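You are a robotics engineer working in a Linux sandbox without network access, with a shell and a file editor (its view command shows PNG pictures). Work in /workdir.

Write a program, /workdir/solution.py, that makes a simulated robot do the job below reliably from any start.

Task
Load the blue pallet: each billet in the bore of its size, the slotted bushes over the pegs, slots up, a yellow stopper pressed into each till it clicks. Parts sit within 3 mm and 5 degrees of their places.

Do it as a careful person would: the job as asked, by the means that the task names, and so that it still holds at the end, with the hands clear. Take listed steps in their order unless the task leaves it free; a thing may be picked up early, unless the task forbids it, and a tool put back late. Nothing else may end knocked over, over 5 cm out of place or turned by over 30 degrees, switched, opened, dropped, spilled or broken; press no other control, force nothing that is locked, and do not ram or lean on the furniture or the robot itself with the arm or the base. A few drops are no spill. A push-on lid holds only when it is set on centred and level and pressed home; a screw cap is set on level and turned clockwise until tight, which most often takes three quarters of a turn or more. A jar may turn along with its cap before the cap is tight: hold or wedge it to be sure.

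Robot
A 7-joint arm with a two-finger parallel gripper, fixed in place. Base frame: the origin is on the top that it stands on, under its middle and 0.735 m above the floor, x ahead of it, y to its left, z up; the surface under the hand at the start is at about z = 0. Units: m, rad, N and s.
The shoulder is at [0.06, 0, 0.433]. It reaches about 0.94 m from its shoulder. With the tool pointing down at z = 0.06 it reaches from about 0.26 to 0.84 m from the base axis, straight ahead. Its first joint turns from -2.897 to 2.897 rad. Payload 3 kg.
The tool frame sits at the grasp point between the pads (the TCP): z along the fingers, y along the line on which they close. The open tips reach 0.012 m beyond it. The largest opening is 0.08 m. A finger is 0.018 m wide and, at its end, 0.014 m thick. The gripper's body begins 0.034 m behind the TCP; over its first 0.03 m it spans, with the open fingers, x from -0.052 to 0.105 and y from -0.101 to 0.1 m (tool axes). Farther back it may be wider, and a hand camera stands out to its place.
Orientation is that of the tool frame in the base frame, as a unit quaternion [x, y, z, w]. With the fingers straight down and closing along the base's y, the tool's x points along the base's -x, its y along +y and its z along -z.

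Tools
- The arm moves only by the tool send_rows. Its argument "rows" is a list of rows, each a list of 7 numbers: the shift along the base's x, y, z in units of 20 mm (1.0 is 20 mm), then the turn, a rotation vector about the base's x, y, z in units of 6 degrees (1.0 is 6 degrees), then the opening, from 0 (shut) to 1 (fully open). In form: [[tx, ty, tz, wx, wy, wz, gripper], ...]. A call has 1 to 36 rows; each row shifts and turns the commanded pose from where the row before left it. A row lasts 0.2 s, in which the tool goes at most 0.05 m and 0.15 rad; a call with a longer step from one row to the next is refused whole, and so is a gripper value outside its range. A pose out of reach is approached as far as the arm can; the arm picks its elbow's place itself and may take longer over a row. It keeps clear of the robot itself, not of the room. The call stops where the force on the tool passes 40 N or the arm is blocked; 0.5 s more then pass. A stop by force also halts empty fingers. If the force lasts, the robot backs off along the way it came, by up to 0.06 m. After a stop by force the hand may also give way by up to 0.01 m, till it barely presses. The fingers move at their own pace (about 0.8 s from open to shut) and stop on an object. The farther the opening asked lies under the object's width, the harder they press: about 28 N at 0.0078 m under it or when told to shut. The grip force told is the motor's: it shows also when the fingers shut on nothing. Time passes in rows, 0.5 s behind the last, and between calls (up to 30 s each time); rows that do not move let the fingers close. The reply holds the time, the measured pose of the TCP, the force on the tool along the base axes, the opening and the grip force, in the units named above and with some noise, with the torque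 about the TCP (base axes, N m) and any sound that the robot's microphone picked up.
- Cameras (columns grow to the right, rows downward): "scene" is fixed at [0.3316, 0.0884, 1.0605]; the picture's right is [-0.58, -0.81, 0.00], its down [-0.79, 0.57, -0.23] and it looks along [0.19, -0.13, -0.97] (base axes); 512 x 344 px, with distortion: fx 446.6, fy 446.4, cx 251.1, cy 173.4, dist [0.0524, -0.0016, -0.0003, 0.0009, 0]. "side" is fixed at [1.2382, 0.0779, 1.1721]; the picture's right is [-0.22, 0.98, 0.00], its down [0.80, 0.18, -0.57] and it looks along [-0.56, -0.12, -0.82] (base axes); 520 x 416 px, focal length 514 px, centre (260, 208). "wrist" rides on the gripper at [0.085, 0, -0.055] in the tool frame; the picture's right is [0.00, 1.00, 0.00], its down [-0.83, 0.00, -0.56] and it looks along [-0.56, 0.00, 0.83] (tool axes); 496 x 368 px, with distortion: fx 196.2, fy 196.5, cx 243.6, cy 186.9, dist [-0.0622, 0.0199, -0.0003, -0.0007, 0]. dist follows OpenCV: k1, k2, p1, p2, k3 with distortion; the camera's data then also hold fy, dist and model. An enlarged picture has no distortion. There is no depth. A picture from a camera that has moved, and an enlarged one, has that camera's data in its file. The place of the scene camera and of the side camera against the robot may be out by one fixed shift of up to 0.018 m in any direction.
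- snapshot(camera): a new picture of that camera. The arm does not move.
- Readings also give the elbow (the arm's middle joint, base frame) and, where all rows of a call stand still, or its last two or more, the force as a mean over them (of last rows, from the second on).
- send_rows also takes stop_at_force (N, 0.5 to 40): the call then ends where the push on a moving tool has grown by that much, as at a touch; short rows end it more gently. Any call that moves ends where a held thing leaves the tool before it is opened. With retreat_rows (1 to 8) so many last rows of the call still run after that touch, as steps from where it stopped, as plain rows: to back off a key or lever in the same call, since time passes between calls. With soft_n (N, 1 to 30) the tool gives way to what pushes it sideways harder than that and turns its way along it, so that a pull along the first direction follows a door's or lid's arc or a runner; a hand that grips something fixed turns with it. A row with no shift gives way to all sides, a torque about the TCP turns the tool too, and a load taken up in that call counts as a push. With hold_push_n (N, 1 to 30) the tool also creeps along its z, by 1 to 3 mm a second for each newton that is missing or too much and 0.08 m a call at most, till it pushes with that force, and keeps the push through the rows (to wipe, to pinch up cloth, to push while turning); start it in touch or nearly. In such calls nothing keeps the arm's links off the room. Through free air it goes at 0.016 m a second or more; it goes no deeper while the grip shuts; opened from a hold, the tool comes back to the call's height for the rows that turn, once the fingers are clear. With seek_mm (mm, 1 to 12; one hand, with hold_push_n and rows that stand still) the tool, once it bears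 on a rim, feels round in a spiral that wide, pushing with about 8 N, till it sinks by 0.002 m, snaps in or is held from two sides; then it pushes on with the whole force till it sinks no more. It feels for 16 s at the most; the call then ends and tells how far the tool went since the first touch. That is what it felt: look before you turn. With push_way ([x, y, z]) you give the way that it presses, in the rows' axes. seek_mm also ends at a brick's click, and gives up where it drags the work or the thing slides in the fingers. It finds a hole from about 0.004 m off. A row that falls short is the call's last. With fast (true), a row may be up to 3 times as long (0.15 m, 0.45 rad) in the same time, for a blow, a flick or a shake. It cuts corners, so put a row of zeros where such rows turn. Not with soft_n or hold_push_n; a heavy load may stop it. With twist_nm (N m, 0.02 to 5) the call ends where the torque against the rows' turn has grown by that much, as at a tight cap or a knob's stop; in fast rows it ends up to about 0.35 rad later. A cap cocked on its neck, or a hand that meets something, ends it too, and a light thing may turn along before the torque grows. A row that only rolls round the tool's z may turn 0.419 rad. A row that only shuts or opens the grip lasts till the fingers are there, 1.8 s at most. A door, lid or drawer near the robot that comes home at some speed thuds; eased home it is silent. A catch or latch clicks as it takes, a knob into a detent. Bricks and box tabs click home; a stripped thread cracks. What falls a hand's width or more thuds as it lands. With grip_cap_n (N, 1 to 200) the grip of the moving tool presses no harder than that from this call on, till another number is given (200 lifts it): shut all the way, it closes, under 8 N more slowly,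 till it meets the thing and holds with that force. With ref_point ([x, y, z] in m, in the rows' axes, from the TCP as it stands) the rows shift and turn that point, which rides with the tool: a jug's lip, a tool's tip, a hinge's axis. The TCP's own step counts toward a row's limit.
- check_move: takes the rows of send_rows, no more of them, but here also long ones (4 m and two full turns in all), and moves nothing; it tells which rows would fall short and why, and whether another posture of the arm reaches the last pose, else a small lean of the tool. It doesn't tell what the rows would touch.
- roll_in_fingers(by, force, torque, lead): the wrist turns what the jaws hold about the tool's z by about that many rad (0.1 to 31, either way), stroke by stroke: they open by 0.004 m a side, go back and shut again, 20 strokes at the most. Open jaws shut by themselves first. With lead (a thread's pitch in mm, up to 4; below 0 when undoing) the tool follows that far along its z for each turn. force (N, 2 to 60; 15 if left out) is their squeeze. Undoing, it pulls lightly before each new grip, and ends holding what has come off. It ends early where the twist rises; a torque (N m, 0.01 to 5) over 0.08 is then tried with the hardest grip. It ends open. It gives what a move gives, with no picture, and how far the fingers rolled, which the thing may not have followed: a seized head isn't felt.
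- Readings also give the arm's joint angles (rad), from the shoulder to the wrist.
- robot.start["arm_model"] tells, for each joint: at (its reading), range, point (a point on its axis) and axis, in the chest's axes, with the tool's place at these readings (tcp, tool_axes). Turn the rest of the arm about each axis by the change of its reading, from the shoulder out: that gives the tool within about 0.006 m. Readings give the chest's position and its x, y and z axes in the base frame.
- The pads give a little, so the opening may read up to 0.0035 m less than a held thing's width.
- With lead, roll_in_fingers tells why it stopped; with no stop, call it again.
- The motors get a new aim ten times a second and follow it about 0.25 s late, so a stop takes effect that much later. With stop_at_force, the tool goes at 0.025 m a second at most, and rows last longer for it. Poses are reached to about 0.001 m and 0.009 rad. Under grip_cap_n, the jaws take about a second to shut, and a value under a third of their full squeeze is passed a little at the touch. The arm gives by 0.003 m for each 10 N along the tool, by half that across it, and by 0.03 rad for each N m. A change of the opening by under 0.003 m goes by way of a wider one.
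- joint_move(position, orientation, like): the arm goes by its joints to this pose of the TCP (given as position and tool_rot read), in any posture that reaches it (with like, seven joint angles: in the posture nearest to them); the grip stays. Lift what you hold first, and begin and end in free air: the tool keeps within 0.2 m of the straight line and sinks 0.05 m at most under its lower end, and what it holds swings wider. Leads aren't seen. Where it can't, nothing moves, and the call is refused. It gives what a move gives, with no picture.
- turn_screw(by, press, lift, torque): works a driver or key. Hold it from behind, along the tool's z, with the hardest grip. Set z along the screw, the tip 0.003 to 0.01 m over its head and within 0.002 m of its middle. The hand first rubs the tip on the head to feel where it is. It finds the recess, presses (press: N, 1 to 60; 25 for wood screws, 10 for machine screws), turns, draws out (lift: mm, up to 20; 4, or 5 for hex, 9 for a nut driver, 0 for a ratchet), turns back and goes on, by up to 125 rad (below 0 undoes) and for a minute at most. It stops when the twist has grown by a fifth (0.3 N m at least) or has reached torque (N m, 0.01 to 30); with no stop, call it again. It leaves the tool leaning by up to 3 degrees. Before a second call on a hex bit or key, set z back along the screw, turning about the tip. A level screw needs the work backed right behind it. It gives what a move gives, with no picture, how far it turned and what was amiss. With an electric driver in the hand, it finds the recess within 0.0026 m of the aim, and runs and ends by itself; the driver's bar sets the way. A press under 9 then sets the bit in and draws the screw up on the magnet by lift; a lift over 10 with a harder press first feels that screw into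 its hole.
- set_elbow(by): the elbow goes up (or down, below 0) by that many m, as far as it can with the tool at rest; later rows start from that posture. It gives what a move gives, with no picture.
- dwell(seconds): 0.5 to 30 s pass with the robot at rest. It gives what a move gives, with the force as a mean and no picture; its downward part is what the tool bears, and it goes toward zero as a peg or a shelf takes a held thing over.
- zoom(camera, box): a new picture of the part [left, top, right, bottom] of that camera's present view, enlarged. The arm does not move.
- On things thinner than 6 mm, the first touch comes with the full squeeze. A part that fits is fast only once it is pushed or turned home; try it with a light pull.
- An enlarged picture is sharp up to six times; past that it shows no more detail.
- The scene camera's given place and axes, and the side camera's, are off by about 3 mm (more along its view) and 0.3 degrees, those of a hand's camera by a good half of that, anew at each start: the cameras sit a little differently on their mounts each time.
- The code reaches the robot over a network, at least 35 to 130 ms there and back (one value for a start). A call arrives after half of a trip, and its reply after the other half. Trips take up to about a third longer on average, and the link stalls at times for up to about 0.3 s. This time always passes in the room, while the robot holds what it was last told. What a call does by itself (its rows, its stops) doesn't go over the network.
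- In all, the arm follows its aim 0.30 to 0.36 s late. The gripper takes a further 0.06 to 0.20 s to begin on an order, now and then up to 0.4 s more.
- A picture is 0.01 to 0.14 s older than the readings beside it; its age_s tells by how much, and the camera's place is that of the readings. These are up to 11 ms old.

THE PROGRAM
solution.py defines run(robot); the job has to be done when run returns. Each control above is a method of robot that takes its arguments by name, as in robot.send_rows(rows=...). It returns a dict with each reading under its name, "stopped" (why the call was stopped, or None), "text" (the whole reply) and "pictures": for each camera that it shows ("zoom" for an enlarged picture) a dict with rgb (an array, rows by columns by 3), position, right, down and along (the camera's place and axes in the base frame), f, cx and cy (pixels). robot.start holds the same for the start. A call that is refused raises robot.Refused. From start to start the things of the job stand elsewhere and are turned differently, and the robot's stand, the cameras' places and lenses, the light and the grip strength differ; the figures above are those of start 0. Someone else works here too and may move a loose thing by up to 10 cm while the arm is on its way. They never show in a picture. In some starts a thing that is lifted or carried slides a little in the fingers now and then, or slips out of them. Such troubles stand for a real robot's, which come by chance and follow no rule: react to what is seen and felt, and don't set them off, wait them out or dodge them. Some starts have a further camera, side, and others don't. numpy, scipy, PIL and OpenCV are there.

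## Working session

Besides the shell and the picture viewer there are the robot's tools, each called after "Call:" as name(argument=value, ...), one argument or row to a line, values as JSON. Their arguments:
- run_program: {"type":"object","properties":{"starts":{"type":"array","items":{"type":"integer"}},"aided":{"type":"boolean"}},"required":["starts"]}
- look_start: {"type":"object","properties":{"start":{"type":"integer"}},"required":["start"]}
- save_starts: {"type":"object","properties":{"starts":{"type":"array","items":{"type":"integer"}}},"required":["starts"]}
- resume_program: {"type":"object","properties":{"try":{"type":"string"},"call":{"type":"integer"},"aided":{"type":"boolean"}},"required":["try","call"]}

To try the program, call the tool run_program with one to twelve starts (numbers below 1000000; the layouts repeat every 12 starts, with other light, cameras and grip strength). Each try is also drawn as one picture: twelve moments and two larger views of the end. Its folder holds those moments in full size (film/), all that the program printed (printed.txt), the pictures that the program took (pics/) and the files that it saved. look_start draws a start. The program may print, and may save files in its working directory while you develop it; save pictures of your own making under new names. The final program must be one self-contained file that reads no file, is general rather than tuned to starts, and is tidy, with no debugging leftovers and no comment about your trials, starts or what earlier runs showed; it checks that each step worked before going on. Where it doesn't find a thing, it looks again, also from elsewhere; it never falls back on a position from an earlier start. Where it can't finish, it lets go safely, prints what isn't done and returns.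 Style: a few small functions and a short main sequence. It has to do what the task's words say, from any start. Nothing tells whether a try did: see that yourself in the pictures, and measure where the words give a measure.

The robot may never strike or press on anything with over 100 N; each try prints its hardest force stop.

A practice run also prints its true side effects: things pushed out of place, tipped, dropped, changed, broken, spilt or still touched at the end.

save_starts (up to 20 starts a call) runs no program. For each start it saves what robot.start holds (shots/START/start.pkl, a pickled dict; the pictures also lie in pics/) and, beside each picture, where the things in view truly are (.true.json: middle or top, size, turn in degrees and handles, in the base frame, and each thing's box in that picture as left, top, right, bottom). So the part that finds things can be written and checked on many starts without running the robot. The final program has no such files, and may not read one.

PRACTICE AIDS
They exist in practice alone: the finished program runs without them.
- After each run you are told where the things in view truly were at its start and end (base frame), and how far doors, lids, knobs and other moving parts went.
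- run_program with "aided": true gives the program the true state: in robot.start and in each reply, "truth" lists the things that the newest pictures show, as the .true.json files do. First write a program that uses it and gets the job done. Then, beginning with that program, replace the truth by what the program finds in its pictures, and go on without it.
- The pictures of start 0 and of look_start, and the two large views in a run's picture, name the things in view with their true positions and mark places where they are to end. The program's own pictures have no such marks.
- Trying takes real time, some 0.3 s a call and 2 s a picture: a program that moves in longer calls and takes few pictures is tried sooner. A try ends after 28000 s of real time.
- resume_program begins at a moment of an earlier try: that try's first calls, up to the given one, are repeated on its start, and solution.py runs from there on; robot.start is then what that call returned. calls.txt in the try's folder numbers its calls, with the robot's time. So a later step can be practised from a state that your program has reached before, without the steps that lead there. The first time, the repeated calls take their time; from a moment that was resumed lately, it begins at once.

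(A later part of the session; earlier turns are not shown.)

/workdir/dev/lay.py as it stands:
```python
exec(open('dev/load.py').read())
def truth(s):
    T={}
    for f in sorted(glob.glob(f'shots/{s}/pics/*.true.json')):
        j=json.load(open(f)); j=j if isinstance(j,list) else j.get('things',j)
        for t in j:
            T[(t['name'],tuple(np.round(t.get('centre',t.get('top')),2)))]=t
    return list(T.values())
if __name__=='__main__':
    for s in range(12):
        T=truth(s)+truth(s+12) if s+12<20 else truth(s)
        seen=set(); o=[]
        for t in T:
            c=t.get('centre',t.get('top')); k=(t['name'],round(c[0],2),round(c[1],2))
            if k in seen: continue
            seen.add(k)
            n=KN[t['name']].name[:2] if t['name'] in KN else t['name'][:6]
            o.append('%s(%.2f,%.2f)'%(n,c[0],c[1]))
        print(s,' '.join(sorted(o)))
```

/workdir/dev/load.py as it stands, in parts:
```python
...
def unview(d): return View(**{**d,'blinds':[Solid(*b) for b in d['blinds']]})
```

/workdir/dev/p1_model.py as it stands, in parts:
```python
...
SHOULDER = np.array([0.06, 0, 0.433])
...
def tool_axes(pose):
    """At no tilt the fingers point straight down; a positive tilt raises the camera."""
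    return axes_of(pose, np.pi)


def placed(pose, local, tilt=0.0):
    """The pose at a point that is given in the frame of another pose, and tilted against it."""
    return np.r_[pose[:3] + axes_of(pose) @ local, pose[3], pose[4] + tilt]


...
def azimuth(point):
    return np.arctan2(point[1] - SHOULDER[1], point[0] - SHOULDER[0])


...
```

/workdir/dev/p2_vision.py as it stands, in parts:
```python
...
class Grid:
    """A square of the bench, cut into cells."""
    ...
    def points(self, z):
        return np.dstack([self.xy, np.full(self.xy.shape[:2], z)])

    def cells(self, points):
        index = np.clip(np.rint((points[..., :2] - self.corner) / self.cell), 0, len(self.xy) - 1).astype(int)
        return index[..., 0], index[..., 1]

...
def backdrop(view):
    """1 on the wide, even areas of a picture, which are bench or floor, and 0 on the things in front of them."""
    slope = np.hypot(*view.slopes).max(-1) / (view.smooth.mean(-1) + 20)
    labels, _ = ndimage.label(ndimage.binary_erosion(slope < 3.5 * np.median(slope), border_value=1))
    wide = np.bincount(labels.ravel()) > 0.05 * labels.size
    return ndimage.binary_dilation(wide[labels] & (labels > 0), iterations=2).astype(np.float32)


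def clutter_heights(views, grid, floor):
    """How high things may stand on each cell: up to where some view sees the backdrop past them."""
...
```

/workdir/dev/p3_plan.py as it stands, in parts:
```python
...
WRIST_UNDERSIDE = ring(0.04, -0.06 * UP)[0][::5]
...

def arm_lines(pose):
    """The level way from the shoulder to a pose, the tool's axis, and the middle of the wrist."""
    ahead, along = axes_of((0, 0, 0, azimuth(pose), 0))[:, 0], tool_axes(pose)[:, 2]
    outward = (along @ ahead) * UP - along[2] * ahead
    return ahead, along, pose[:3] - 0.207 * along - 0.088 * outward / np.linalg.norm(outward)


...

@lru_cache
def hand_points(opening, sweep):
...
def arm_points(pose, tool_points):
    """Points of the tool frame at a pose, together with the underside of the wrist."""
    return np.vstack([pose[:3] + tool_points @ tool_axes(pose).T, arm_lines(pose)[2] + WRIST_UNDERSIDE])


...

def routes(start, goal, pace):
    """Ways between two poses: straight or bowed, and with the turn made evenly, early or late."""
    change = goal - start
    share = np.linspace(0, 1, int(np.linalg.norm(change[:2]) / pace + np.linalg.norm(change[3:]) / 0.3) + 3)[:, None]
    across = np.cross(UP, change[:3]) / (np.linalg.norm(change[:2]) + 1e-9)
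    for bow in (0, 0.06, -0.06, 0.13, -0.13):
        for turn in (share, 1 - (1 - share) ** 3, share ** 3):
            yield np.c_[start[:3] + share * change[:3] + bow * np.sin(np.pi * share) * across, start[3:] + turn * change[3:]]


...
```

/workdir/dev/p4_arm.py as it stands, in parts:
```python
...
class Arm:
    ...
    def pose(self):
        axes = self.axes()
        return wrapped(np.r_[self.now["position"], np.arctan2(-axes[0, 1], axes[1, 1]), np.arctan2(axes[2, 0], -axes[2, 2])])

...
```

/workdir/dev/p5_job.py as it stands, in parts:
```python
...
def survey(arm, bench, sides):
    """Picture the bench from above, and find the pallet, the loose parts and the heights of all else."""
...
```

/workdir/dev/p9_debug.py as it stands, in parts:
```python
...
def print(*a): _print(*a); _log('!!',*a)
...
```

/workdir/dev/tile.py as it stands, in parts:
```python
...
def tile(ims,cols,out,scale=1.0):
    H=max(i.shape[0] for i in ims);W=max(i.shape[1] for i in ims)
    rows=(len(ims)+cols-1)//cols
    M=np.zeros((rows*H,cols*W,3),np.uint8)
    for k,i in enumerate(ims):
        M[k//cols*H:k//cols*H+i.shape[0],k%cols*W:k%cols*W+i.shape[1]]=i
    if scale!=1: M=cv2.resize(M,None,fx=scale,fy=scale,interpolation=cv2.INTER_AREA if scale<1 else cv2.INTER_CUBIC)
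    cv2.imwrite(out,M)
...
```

```bash
cd /workdir && cat dev/p9_debug.py dev/load.py dev/exp3.py dev/t3.py; ls runs/017_start2 runs/018_start12; ls shots | head -30
```

```text
# ---- development only
import time as _t, traceback as _tb, pickle as _pk
np.set_printoptions(precision=4,suppress=True,linewidth=200)
_L=[]; _S={}
def _log(*a): _L.append(' '.join(str(x) for x in a))
class _Proxy:
    def __init__(s,r): s.r=r; s.start=r.start; s.Refused=r.Refused; s.n=0; s.truth=None
    def __getattr__(s,name):
        def call(**k):
            o=getattr(s.r,name)(**k); s.n+=1
            if o.get('truth'): s.truth=o['truth']
            opt={a:b for a,b in k.items() if a not in('rows','position','orientation','like')}
            if name=='zoom': _log('  #%d zoom'%s.n,k['box'])
            elif 'position' in o: _log('  #%d t%.0f'%(s.n,o.get('time',0)),name[:4],len(k.get('rows',[])),opt,o['position'],'w',o['width'],'F',o['contact_force'],'J',np.round(o['joint angles'],1).tolist(),o.get('heard') or '',('STOP '+o['stopped'][:110]) if o['stopped'] else '')
            else: _log('  #%d'%s.n,name,o['text'][:200])
            return o
        return call
def _wrap(name,show):
    f=globals()[name]
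    def g(*a,**k):
        t=_t.process_time(); r=f(*a,**k)
        try:
            m=show(r,*a)
            if m is not None: _log(name,m,'(%.1fs)'%(_t.process_time()-t))
        except Exception as e: _log(name,'logfail',repr(e))
        return r
    globals()[name]=g
def _true(p):
    T=[x for x in _S['r'].truth or [] if 'centre' in x]
    if not T: return ''
    x=min(T,key=lambda x:np.linalg.norm(np.array(x['centre'])-middle(p)))
    return 'est-true %s'%np.round((middle(p)-x['centre'])*1000,1)
def _g(g): return 'grip %s %s'%(np.round(g.place*1000,1),np.round(np.degrees(g.turn),1))
def _p(p): return '%s%s'%(p.kind.name[:2],np.round(p.pose,3).tolist())
_wrap('next_plan',lambda r,b,s:' '.join(map(str,('\n== %s cost %.2f'%(r.part.kind.name,r.cost),r.source,_g(r.grip),r.target,'SEAT' if r.seat else 'STAGE'))) if r else '\n== NO PLAN '+s.kind.name)
_wrap('survey',lambda r,arm,b,*a:([_p(p) for p in b.parts],'MISSING',[k.name for k in b.missing()]))
_wrap('suspects',lambda r,b:np.round(r,3).tolist() if b.missing() else None)
_wrap('inspect',lambda r,b,v,pt:(pt,[_p(p) for p in r]))
_wrap('best_parts',lambda r,s,w,k,least:[(_p(x.part),round(float(x.support),2),int(x.evidence)) for x in sorted(s,key=lambda x:-x.evidence)[:3]] if least<0.6 else None)
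_wrap('calibrate',lambda r,*a:(r[0],r[1]*1000))
_wrap('track_pallet',lambda r,b,v:(r,b.pallet,round(float(support(v,pallet_model(b.pallet,b.filled)).mean()),2)))
def _held(r,arm,view,kind,grip):
    pose=arm.pose(); g=grip._replace(place=(pose[:3]-r.pose[:3])@axes_of(r.pose),turn=pose[3:]-r.pose[3:])
    return _g(g),'was',_g(grip),round(float(support([view],part_model(r),0.0005).mean()),2),_true(r)
_wrap('held_part',_held)
_wrap('lower',lambda r,arm,plan:('rise %.1f'%(1000*(part_in(arm.pose(),plan.grip)[2]-plan.target[2])),arm.clicked))
def _home(r,v,b,seat,within):
    p,h,_=seat_sighting(v,b,seat,seat.kind); return r,seat.kind.name[:2],'views',len(v),'sup %.2f'%h,'off',np.round(1000*(p.pose-placed(b.pallet,seat.place))[:3],1).tolist()
_wrap('is_home',_home)
_wrap('best_route',lambda r,*a:('z',[int(p[2]*1000) for p in r],'strain %.2f'%max(map(strain,r))))
_refine=refine
def refine(views,part,others,reaches,**k):
    r=_refine(views,part,others,reaches,**k)
    if len(reaches)>3:
        alt=''
        if part.kind in (BUSH,STOPPER):
            f=Part(part.kind,placed(part.pose,UP*part.kind.stack[-1][2],np.pi)); q=_refine(views,f,others,reaches); alt='flipped %.2f/%d'%(q.support,q.evidence)
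        _log('refine',part.kind.name[:2],np.round((r.part.pose-part.pose)*1000,1),'%.2f/%d'%(r.support,r.evidence),alt,_true(r.part))
    return r
_print=print
def print(*a): _print(*a); _log('!!',*a)
_run=run
def run(robot):
    _S['r']=_Proxy(robot)
    try: _run(_S['r'])
    except Exception: print(_tb.format_exc()[-900:])
    finally: open('log.txt','w').write('\n'.join(_L)+'\n')
import pickle,glob,json,sys,time
sys.path.insert(0,'dev')
from tile import tile
exec(''.join(open(f).read() for f in sorted(glob.glob('dev/p[1-5]_*.py'))))
np.set_printoptions(precision=4,suppress=True,linewidth=160)
def mk(r,mount):
    p=r['pic']; c=np.array([p['cx'],p['cy']])-.5
    if r['cam']!='wrist': return View(p['rgb'],p['f'],c,p['position'],np.c_[p['right'],p['down'],p['along']],[])
    R=Rotation.from_quat(r['now']['tool_rot']).as_matrix(); t=np.array(r['now']['position'])
    return View(p['rgb'],p['f'],c,t+R@mount[0],R@mount[1],[Solid(t,R,lo,hi,False) for lo,hi in hand_boxes(r['now']['width'])[:7]])
def mount0(st):
    R=Rotation.from_quat(st['tool_rot']).as_matrix(); p=st['pictures']['wrist']
    return CAMERA_PLACE,Rotation.from_matrix(R.T@np.c_[p['right'],p['down'],p['along']]).as_matrix()
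KN={'thirty five millimetre billet':BILLETS[3],'thirty millimetre billet':BILLETS[2],'twenty five millimetre billet':BILLETS[1],'twenty millimetre billet':BILLETS[0],'slotted bush':BUSH,'bush stopper':STOPPER}
def draw(view,models,scale=1):
    im=cv2.resize(view.rgb[...,::-1],None,fx=scale,fy=scale,interpolation=cv2.INTER_CUBIC).copy()
    for m in models:
        e=trace(view,m,0.0008)
        for u,s in zip(view.project(e.points),e.support): cv2.circle(im,tuple(np.round(((u+.5)*scale-.5)*16).astype(int)),14,(0,int(255*s),int(255*(1-s))),-1,cv2.LINE_AA,4)
    return im
def unview(d): return View(**{**d,'blinds':[Solid(*b) for b in d['blinds']]})

import pickle
def run(robot):
    fix=lambda v:{k:([tuple(b) for b in x] if k=='blinds' else x) for k,x in vars(v).items() if k not in('smooth','slopes')}
    arm=Arm(robot); keep={}
    pv=pallet_views
    def spy(*a):
        keep['pallet_views']=pv(*a); return keep['pallet_views']
    globals()['pallet_views']=spy
    bench=first_look(arm); out={'pallet':bench.pallet,'pv':[fix(v) for v in keep['pallet_views']]}
    h=azimuth(bench.pallet)
    st=survey_stations(h,(0.3,0.1,-0.1,-0.3)); out['st']=st
    out['views']=[]
    for s in st:
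        try: out['views'].append(fix(arm.look_from(s)))
        except Surprise as e: print(s,e); out['views'].append(None)
    out['oblique']=[]
    for yaw,side in ((np.pi/2,-0.3),(-np.pi/2,0.3)):
        for r in (0.3,0.52):
            s=placed((*SHOULDER[:2],0.36,h,0),(r,side,0)); s[3]+=yaw; s[4]=-0.25
            try: out['oblique'].append(fix(arm.look_from(s)))
            except Surprise as e: print(s,e)
    pickle.dump(out,open('survey.pkl','wb'))
exec(open('dev/lay.py').read().split("if __name__")[0])
PAL={0:(.54,-.025,0),1:(.364,-.4,-.785),2:(.54,-.025,0),3:(.40,.36,.785),4:(.54,-.025,0),5:(.49,-.025,0),6:(.44,.03,0),7:(.49,.03,0),8:(.33,.36,.785),9:(.54,-.025,0),10:(.44,-.025,0),11:(.54,-.025,0)}
def bench_of(s):
    T=truth(s); P=np.array([*PAL[s][:2],0,PAL[s][2],0.])
    b=Bench(P,Grid(P,.55,.004),[placed(P, PLATE * (x, y, 0))[:2] for x in (-1, 1) for y in (-1, 1)])
    b.parts=[Part(KN[t['name']],np.r_[t['centre'][:2],0,0,0]) for t in T if t['name'] in KN]
    b.ground+=[p.pose[:2] for p in b.parts]; b.clutter=np.zeros(b.grid.xy.shape[:2]); return b
def sim(b,seats=SEATS):
    o=[]
    for seat in seats:
        for k in range(6):
            t=time.time(); p=next_plan(b,seat)
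            if not p: o.append(seat.kind.name[:2]+':NONE'); break
            b.parts=b.without(p.part).parts
            o.append('%s:%.1f/%d%s'%(seat.kind.name[:2],p.cost,round(np.degrees(p.grip.turn[1])),'' if p.seat else 'S%s%.1f(%.0fs)'%('e' if p.grip.turn[0] else '',p.target[4],time.time()-t)))
            if p.seat: b.filled.append(seat); break
            b.parts.append(Part(seat.kind,p.target))
    return ' '.join(o)
if len(sys.argv)==1:
    from multiprocessing import Pool
    def one(s): t=time.time(); r=sim(bench_of(s)); return '%d %.0fs %s'%(s,time.time()-t,r)
    with Pool(4) as pool: print('\n'.join(pool.map(one,range(12))))
runs/017_start2:
calls.txt
film
film.png
log.txt
pics
printed.txt
solution.py

runs/018_start12:
calls.txt
film
film.png
pics
printed.txt
solution.py
survey.pkl
0
1
10
11
12
13
14
15
16
17
18
19
2
3
4
5
6
7
8
9
```

View /workdir/start0/pics/000_scene.png

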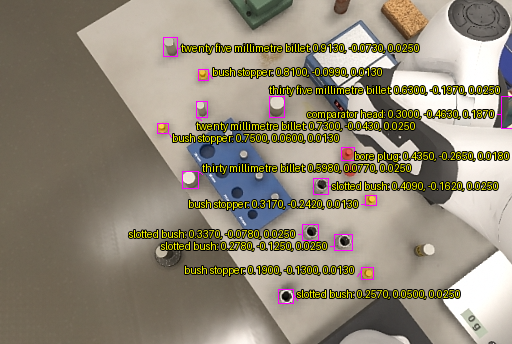

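```bash
cd /workdir && cat dev/lay.py dev/tile.py && cat > dev/t11.py <<'EOF'
exec(open('dev/load.py').read())
def data(s):
    d=pickle.load(open(f'runs/018_start{12+s}/survey.pkl','rb'))
    for k in('pv','views','oblique'): d[k]=[unview(v) if v else None for v in d[k]]
    return d
def hm(h):
    im=cv2.applyColorMap(np.clip(h/0.2*255,0,255).astype(np.uint8),cv2.COLORMAP_JET)
    return cv2.resize(im[::-1,::-1],None,fx=2,fy=2,interpolation=cv2.INTER_NEAREST)
if __name__=='__main__':
    s=int(sys.argv[1]); d=data(s)
    grid=Grid(d['pallet'],0.55,0.004); f=d['pallet'][2]
    V=[v for v in d['views'] if v]
    a=clutter_heights(d['views'][4:12],grid,f); b=clutter_heights(V,grid,f); c=clutter_heights(V+d['oblique']+d['pv'],grid,f)
    cv2.imwrite('dev/a.png',np.hstack([hm(a),hm(b),hm(c)]))
    ims=[]
    for v in d['views'][4:12]:
        im=v.rgb[...,::-1].copy(); bd=backdrop(v); im[bd<.5]=(im[bd<.5]*.6+np.array([0,0,100])).astype(np.uint8); ims.append(im)
    cv2.imwrite('dev/b.png',np.vstack([np.hstack(ims[:4]),np.hstack(ims[4:])]))
    print(ims[0].shape)
EOF
OMP_NUM_THREADS=1 python3 dev/t11.py 8
```

```text
exec(open('dev/load.py').read())
def truth(s):
    T={}
    for f in sorted(glob.glob(f'shots/{s}/pics/*.true.json')):
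        j=json.load(open(f)); j=j if isinstance(j,list) else j.get('things',j)
        for t in j:
            T[(t['name'],tuple(np.round(t.get('centre',t.get('top')),2)))]=t
    return list(T.values())
if __name__=='__main__':
    for s in range(12):
        T=truth(s)+truth(s+12) if s+12<20 else truth(s)
        seen=set(); o=[]
        for t in T:
            c=t.get('centre',t.get('top')); k=(t['name'],round(c[0],2),round(c[1],2))
            if k in seen: continue
            seen.add(k)
            n=KN[t['name']].name[:2] if t['name'] in KN else t['name'][:6]
            o.append('%s(%.2f,%.2f)'%(n,c[0],c[1]))
        print(s,' '.join(sorted(o)))
import sys,cv2,numpy as np
def tile(ims,cols,out,scale=1.0):
    H=max(i.shape[0] for i in ims);W=max(i.shape[1] for i in ims)
    rows=(len(ims)+cols-1)//cols
    M=np.zeros((rows*H,cols*W,3),np.uint8)
    for k,i in enumerate(ims):
        M[k//cols*H:k//cols*H+i.shape[0],k%cols*W:k%cols*W+i.shape[1]]=i
    if scale!=1: M=cv2.resize(M,None,fx=scale,fy=scale,interpolation=cv2.INTER_AREA if scale<1 else cv2.INTER_CUBIC)
    cv2.imwrite(out,M)
if __name__=='__main__':
    ims=[]
    for f in sys.argv[4:]:
        im=cv2.imread(f); cv2.putText(im,f.split('/')[-1][:-4],(3,14),0,0.5,(0,255,0),1); ims.append(im)
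    tile(ims,int(sys.argv[2]),sys.argv[1],float(sys.argv[3]))
(369, 496, 3)
```

View /workdir/dev/a.png

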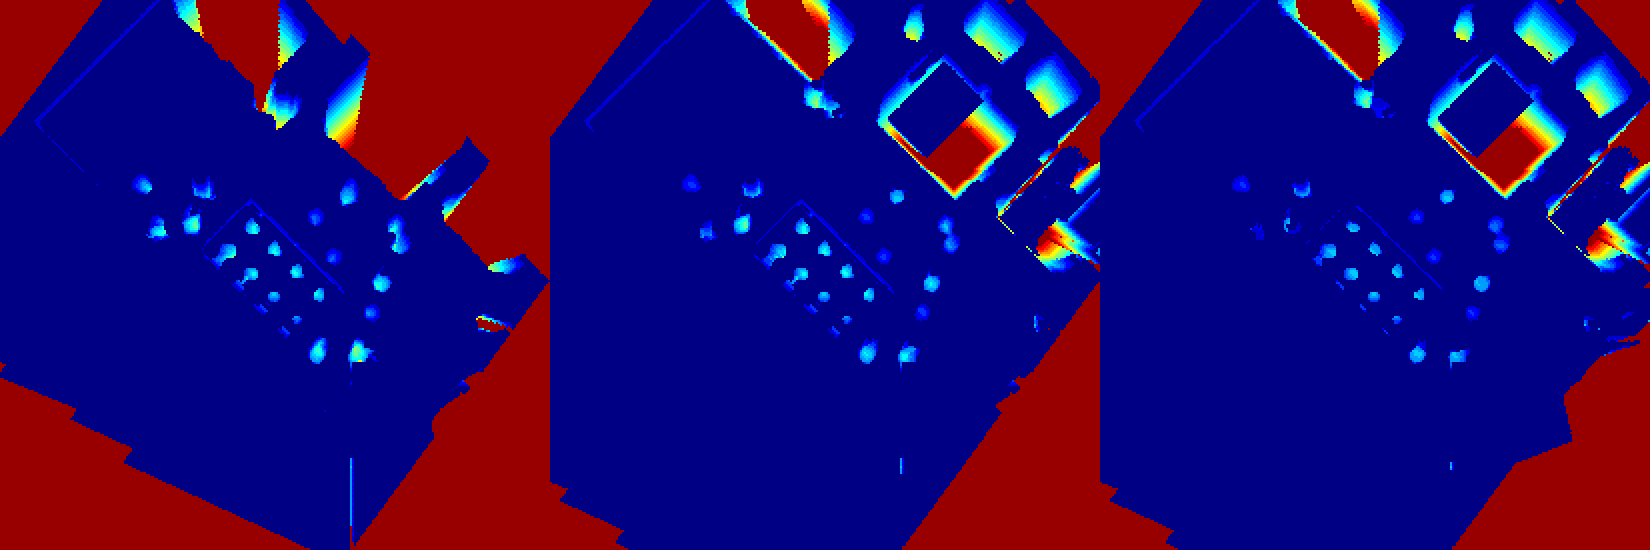

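View /workdir/dev/b.png

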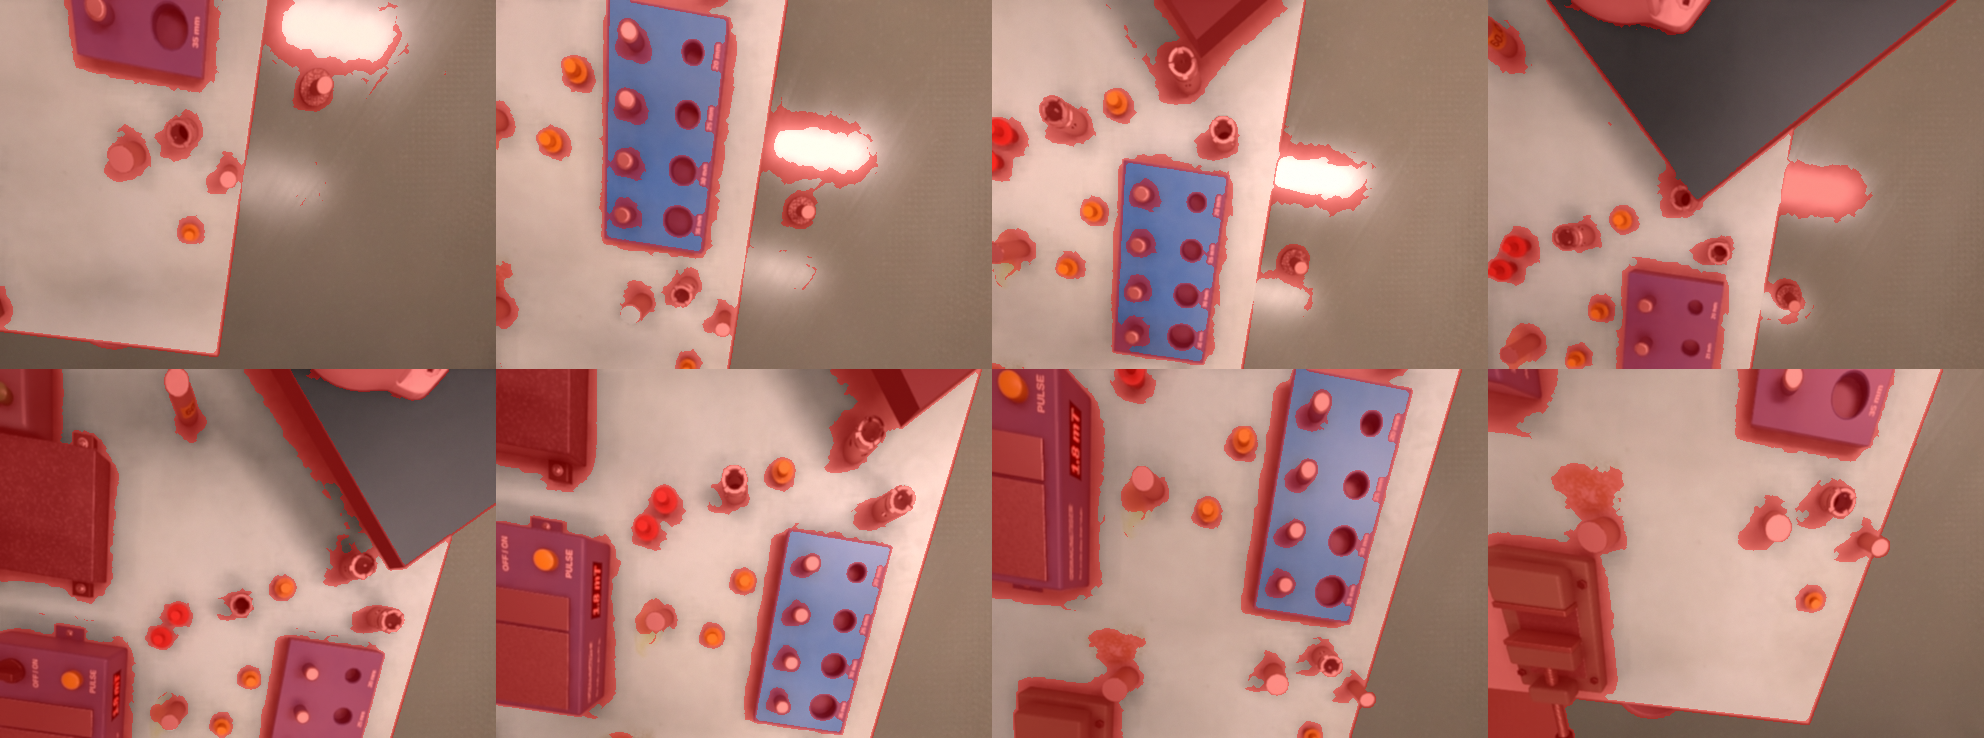

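```bash
cd /workdir && cat > dev/t12.py <<'EOF'
exec(open('dev/t11.py').read().split("if __name__")[0])
ims=[]
for s in range(12):
    d=data(s); grid=Grid(d['pallet'],0.55,0.004); f=d['pallet'][2]
    V=[v for v in d['views'] if v]
    print(s,len(V),d['pallet'],end=' | ')
    ims.append(hm(clutter_heights(V,grid,f))[20:-20,20:-20])
tile(ims,4,'dev/a.png',0.95)
EOF
OMP_NUM_THREADS=1 python3 dev/t12.py
```

```text
0 16 [ 0.54   -0.0247 -0.0002  0.0037  0.    ] | 1 16 [ 0.3642 -0.3996 -0.0002  5.5005  0.    ] | 2 16 [ 0.5401 -0.0251 -0.0018 -0.0001  0.    ] | 3 16 [ 0.3996  0.364  -0.0008  0.7843  0.    ] | 4 16 [ 0.5399 -0.0249 -0.0025  0.0005  0.    ] | 5 16 [ 0.49   -0.0248  0.     -0.0008  0.    ] | 6 16 [ 0.44    0.0252 -0.0005 -0.0016  0.    ] | 7 16 [ 0.49    0.0252 -0.0008 -0.0005  0.    ] | 8 16 [0.3286 0.3644 0.0008 0.7851 0.    ] | 9 16 [ 0.5399 -0.0248  0.0002  0.0024  0.    ] | 10 16 [ 0.4401 -0.0249 -0.0001  0.0017  0.    ] | 11 16 [ 0.5403 -0.0247  0.0004 -0.0006  0.    ] | 
```

View /workdir/dev/a.png

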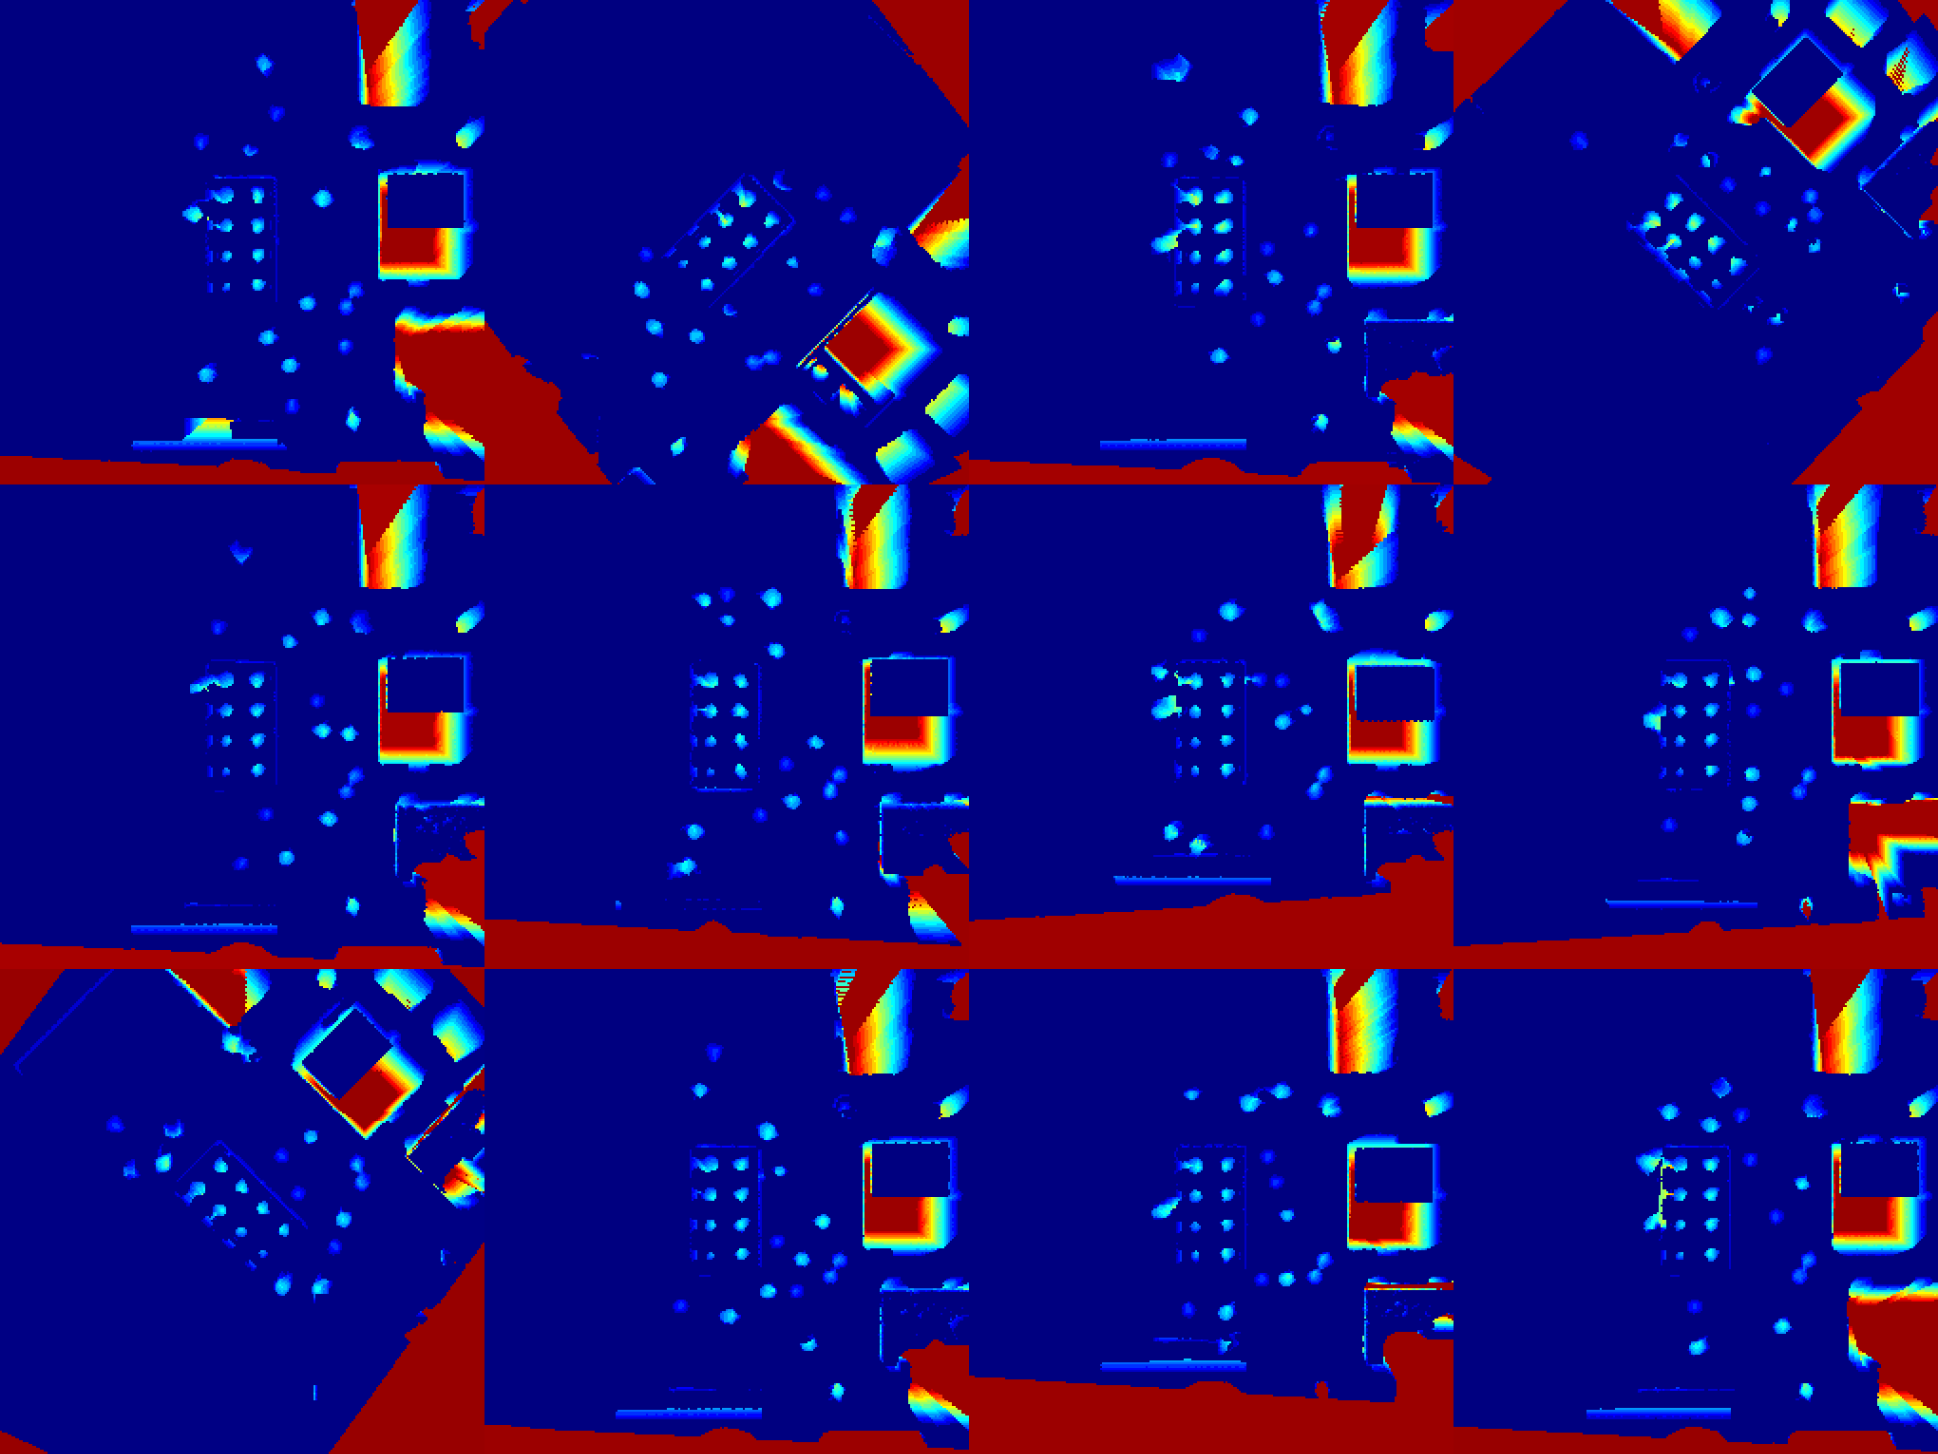

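```bash
cd /workdir && for s in 2 6 10; do echo "=== $s"; grep -E "^==|^!!|STOP|^survey|^inspect|best_route" runs/017_start$s/log.txt | grep -v "push on\|grown" | cut -c1-230 | awk '/slipped/{print prev2; print prev1; print; getline; print; getline; print; next}{prev2=prev1; prev1=$0}'; done | cut -c1-260 | head -90
```

```text
=== 2
best_route ('z', [175, 175, 175, 175, 155, 155, 155, 155, 155, 155, 124, 89, 89, 89, 89, 89, 89, 89, 89, 87, 88, 88, 88, 88, 88, 88, 75, 75, 75, 83, 83, 60], 'strain 0.80') (0.4s)
  #180 t568 send 36 {} [0.3279, -0.2786, 0.1684] w 0.0001 F [-0.4, 0.3, -0.3] J [0.6, 0.5, -1.1, 2.7, 0.8, 0.3, 1.0]  STOP stopped in row 8: the held thing left the tool; the commanded pose is now the measured one
!! Looking again: the part has slipped out of the fingers
inspect (array([ 0.3258, -0.2788,  0.0007]), ['sl[0.323, -0.284, 0.051, -0.0, 3.142]']) (0.7s)
survey (['st[0.376, -0.125, 0.001, -0.0, -0.0]', 'st[0.713, 0.06, 0.001, 0.0, 0.0]', 'st[0.526, -0.144, 0.001, 0.0, 0.0]', 'st[0.566, -0.237, 0.001, 0.0, 0.0]', 'sl[0.323, -0.284, 0.051, -0.0, 3.142]'], 'MISSING', []) (4.0s)
best_route ('z', [71, 81, 81, 81, 81, 81, 81, 66, 97, 97, 97, 97, 74, 64, 64, 64, 64, 41, 41, 58, 58, 58, 41], 'strain 0.83') (0.3s)
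  #294 t885 send 30 {} [0.3819, -0.1258, 0.072] w 0.0002 F [0.0, -0.6, 0.4] J [-0.4, 0.5, 0.1, 2.7, 0.5, -0.1, -0.6]  STOP stopped in row 5: the held thing left the tool; the commanded pose is now the measured one
!! Looking again: the part has slipped out of the fingers
inspect (array([ 0.4752, -0.0247,  0.0286]), []) (2.0s)
inspect (array([ 0.6052, -0.0244,  0.0286]), []) (2.3s)
=== 6
best_route ('z', [74, 74, 74, 59, 115, 117, 117, 59], 'strain 0.65') (0.3s)
  #95 t256 send 14 {} [0.6552, -0.089, 0.0962] w 0.0 F [-0.4, -0.4, 1.2] J [-0.1, 0.8, -0.0, 1.7, -0.1, 1.0, -0.2]  STOP stopped in row 13: the held thing left the tool; the commanded pose is now the measured one
!! Looking again: the part has slipped out of the fingers
inspect (array([ 0.6581, -0.0489,  0.    ]), ['35[0.662, -0.053, 0.0, -0.0, 0.0]']) (0.7s)
survey (['sl[0.447, -0.126, 0.0, -0.0, -0.0]', 'sl[0.467, 0.129, 0.0, 0.0, 0.0]', 'st[0.629, 0.049, 0.0, 0.0, -0.0]', 'sl[0.214, 0.108, 0.0, -0.0, -0.0]', 'st[0.533, -0.124, 0.0, -0.0, -0.0]', 'st[0.536, -0.077, 0.0, -0.0, -0.0]',
best_route ('z', [149, 149, 57, 59, 85, 107, 107, 107, 107, 109], 'strain 0.79') (0.3s)
  #218 t600 send 20 {} [0.4305, -0.1173, 0.1391] w 0.0002 F [-0.1, -0.2, -0.7] J [-0.4, 0.3, 0.1, 2.7, -0.1, 0.1, 0.1]  STOP stopped in row 9: the held thing left the tool; the commanded pose is now the measured one
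!! Looking again: the part has slipped out of the fingers
inspect (array([ 0.4541, -0.0849, -0.0005]), []) (1.4s)
inspect (array([ 0.0741, -0.0489, -0.0005]), []) (0.7s)
=== 10
best_route ('z', [144, 144, 144, 144, 109, 82, 80, 59, 59, 59, 59, 60], 'strain 0.67') (0.3s)
  #74 t181 send 22 {} [0.6207, -0.1226, 0.1198] w 0.0002 F [-0.3, 0.8, -0.5] J [0.2, 0.7, -0.3, 2.1, 0.5, 0.3, 0.3] thud STOP stopped in row 13: the held thing left the tool; the commanded pose is now the measured one
!! Looking again: the part has slipped out of the fingers
inspect (array([ 0.59  , -0.215 ,  0.0004]), ['30[0.564, -0.258, 0.015, 0.725, 1.571]']) (0.6s)
survey (['sl[0.436, 0.079, 0.0, 0.0, 0.0]', 'sl[0.295, -0.186, 0.0, -0.0, -0.0]', '35[0.664, -0.107, 0.0, -0.0, 0.0]', 'sl[0.224, -0.058, 0.0, 0.0, -0.0]', 'st[0.293, -0.133, 0.0, -0.0, -0.0]', 'st[0.499, -0.164, 0.0, -0.0, 0.0]',
best_route ('z', [197, 197, 191, 116, 116, 116, 107, 88, 89, 89, 89, 88, 87, 84, 82, 70, 86, 86, 66], 'strain 0.86') (0.3s)
  #107 t235 send 36 {} [0.6095, -0.2021, 0.1954] w 0.0 F [0.1, 0.4, -0.2] J [0.2, 0.8, -0.4, 1.6, -0.4, 1.3, -0.7]  STOP stopped in row 11: the held thing left the tool; the commanded pose is now the measured one
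!! Looking again: the part has slipped out of the fingers
inspect (array([ 0.3751, -0.0253,  0.0283]), []) (0.9s)
inspect (array([ 0.5051, -0.0251,  0.0283]), []) (1.2s)
best_route ('z', [75, 75, 88, 88, 110, 110, 110, 110, 88, 88, 88, 110, 110, 110, 110, 110, 110, 110, 110, 88, 88, 60, 60, 60, 60], 'strain 0.81') (0.4s)
  #192 t428 send 32 {} [0.3044, -0.0794, 0.1016] w 0.0003 F [-0.5, 0.0, -0.7] J [0.1, 0.4, -0.4, 2.7, 0.3, 0.7, -0.2]  STOP stopped in row 8: the held thing left the tool; the commanded pose is now the measured one
!! Looking again: the part has slipped out of the fingers
inspect (array([ 0.3752, -0.025 ,  0.0282]), []) (1.7s)
inspect (array([ 0.5052, -0.0251,  0.0282]), []) (1.5s)
best_route ('z', [60, 60, 60, 60, 64, 88, 88, 88, 85, 85, 85, 85, 85, 85, 85, 61, 89, 89, 89, 89, 131, 131, 131, 60], 'strain 0.81') (0.4s)
  #259 t615 send 32 {} [0.4248, -0.1835, 0.0707] w 0.0001 F [0.1, -0.1, 0.1] J [0.1, 0.7, -0.3, 2.2, -0.5, 0.8, -0.4]  STOP stopped in row 22: the held thing left the tool; the commanded pose is now the measured one
!! Looking again: the part has slipped out of the fingers
inspect (array([ 0.434 , -0.179 ,  0.0002]), ['st[0.424, -0.179, 0.017, 6.14, 1.98]']) (2.8s)
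inspect (array([ 0.53  , -0.159 ,  0.0002]), ['st[0.536, -0.153, 0.017, 3.648, 1.98]']) (3.2s)
best_route ('z', [100, 102, 110, 110, 110, 97, 62, 61, 61, 61, 54, 41, 41, 41, 41, 41, 41], 'strain 0.66') (0.3s)
  #801 t1551 send 22 {} [0.473, -0.2158, 0.1102] w 0.0001 F [-0.1, 1.0, 0.0] J [-0.4, 0.5, -0.1, 2.5, 0.1, 0.2, 0.6]  STOP stopped in row 8: the held thing left the tool; the commanded pose is now the measured one
!! Looking again: the part has slipped out of the fingers
inspect (array([ 0.3749, -0.0253,  0.0282]), ['25[0.409, 0.005, 0.009, 0.001, -0.0]']) (5.4s)
inspect (array([ 0.5049, -0.0252,  0.0282]), ['sl[0.47, 0.005, 0.02, 0.001, -0.0]']) (4.7s)
```

```bash
cd /workdir && mkdir -p dev/old2 && cp dev/p*.py dev/old2/ && python3 - <<'EOF'
import re
p=open('dev/p3_plan.py').read()
a=p.index('def arm_lines'); b=p.index('@lru_cache')
p=p[:a]+'''def wrist_of(pose):
    """The wrist's middle from the shoulder (ahead, aside, up), and the hand's dip; also for arrays of poses."""
    x, y, z, yaw, tilt = pose
    back, aside = np.sin(tilt) * np.cos(yaw - azimuth(pose)), np.sin(tilt) * np.sin(yaw - azimuth(pose))
    dip = np.arctan2(np.cos(tilt), -back)
    return (np.hypot(x - SHOULDER[0], y) + 0.207 * back - 0.088 * np.sin(dip), 0.207 * aside,
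            z - SHOULDER[2] + 0.207 * np.cos(tilt) - 0.088 * np.cos(dip), dip)


def strain(pose):
    """Near 0 in the middle of the arm's range, and over 1 where the elbow or the wrist can't give the pose."""
    ahead, aside, up, dip = wrist_of(pose)
    span = np.sqrt(ahead ** 2 + aside ** 2 + up ** 2)
    corner = np.arccos(np.clip((span ** 2 + 0.3928 ** 2 - 0.3266 ** 2) / (2 * span * 0.3928), -1, 1))
    bend = dip + np.arctan2(up, ahead) - corner - 0.21
    roll = pose[3] - azimuth(pose) - np.pi / 4
    return np.abs([(span - 0.47) / 0.245, (bend - 1.3) / 1.75, roll / 2.62, pose[4] / 1.35]).max(0)


'''+p[b:]
p=p.replace('''    return np.vstack([pose[:3] + tool_points @ tool_axes(pose).T, arm_lines(pose)[2] + WRIST_UNDERSIDE])''',
'''    wrist = placed((*SHOULDER, azimuth(pose), 0), wrist_of(pose)[:3])[:3]
    return np.vstack([pose[:3] + tool_points @ tool_axes(pose).T, wrist + WRIST_UNDERSIDE])''')
a=p.index('def routes(')
p=p[:a]+'''def least_heights(tops, cell, points):
    """For each cell of a map of heights, how high over it the origin of some points must be for all to clear it."""
    depths = np.full((81, 81), -1.0)
    np.maximum.at(depths, Grid((0, 0), 40 * cell, cell).cells(points), -points[:, 2])
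    return -ndimage.grey_erosion(-tops, footprint=depths > -1, structure=depths)


def cheapest_path(places, risks, first, last):
    """The nodes of a lattice, as flat indices, on the way with the least sum of length times risk."""
    index, links = np.arange(risks.size).reshape(risks.shape), []
    for step in product((1, 2), (0, 1, 2), (0, 1, 2)):
        others = np.pad(index, 1, "edge")[tuple(slice(s, s + size) for s, size in zip(step, risks.shape))]
        links.append(np.c_[index.ravel(), others.ravel()])
    fro, to = np.unique(np.vstack(links) @ (risks.size, 1)).__divmod__(risks.size)
    costs = np.linalg.norm(places[fro] - places[to], axis=1) * (risks.flat[fro] + risks.flat[to])
    before = dijkstra(csr_matrix((costs, (fro, to))), indices=index[last], directed=False, return_predecessors=True)[1]
    path = [index[first]]
    while path[-1] != index[last]:
        path.append(before[path[-1]])
    return path
'''
open('dev/p3_plan.py','w').write(p)
EOF
python3 - <<'EOF'
import numpy as np,time
from scipy import ndimage
t=time.time()
d=np.full((61,61),-1.); d[20:40,15:45]=0.1
a=np.random.rand(138,138)
ndimage.grey_erosion(-a,footprint=d>-1,structure=d); print(time.time()-t)
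import scipy; print(scipy.__version__, np.__version__)
EOF
```

```text
0.03497505187988281
1.16.1 2.3.5
```

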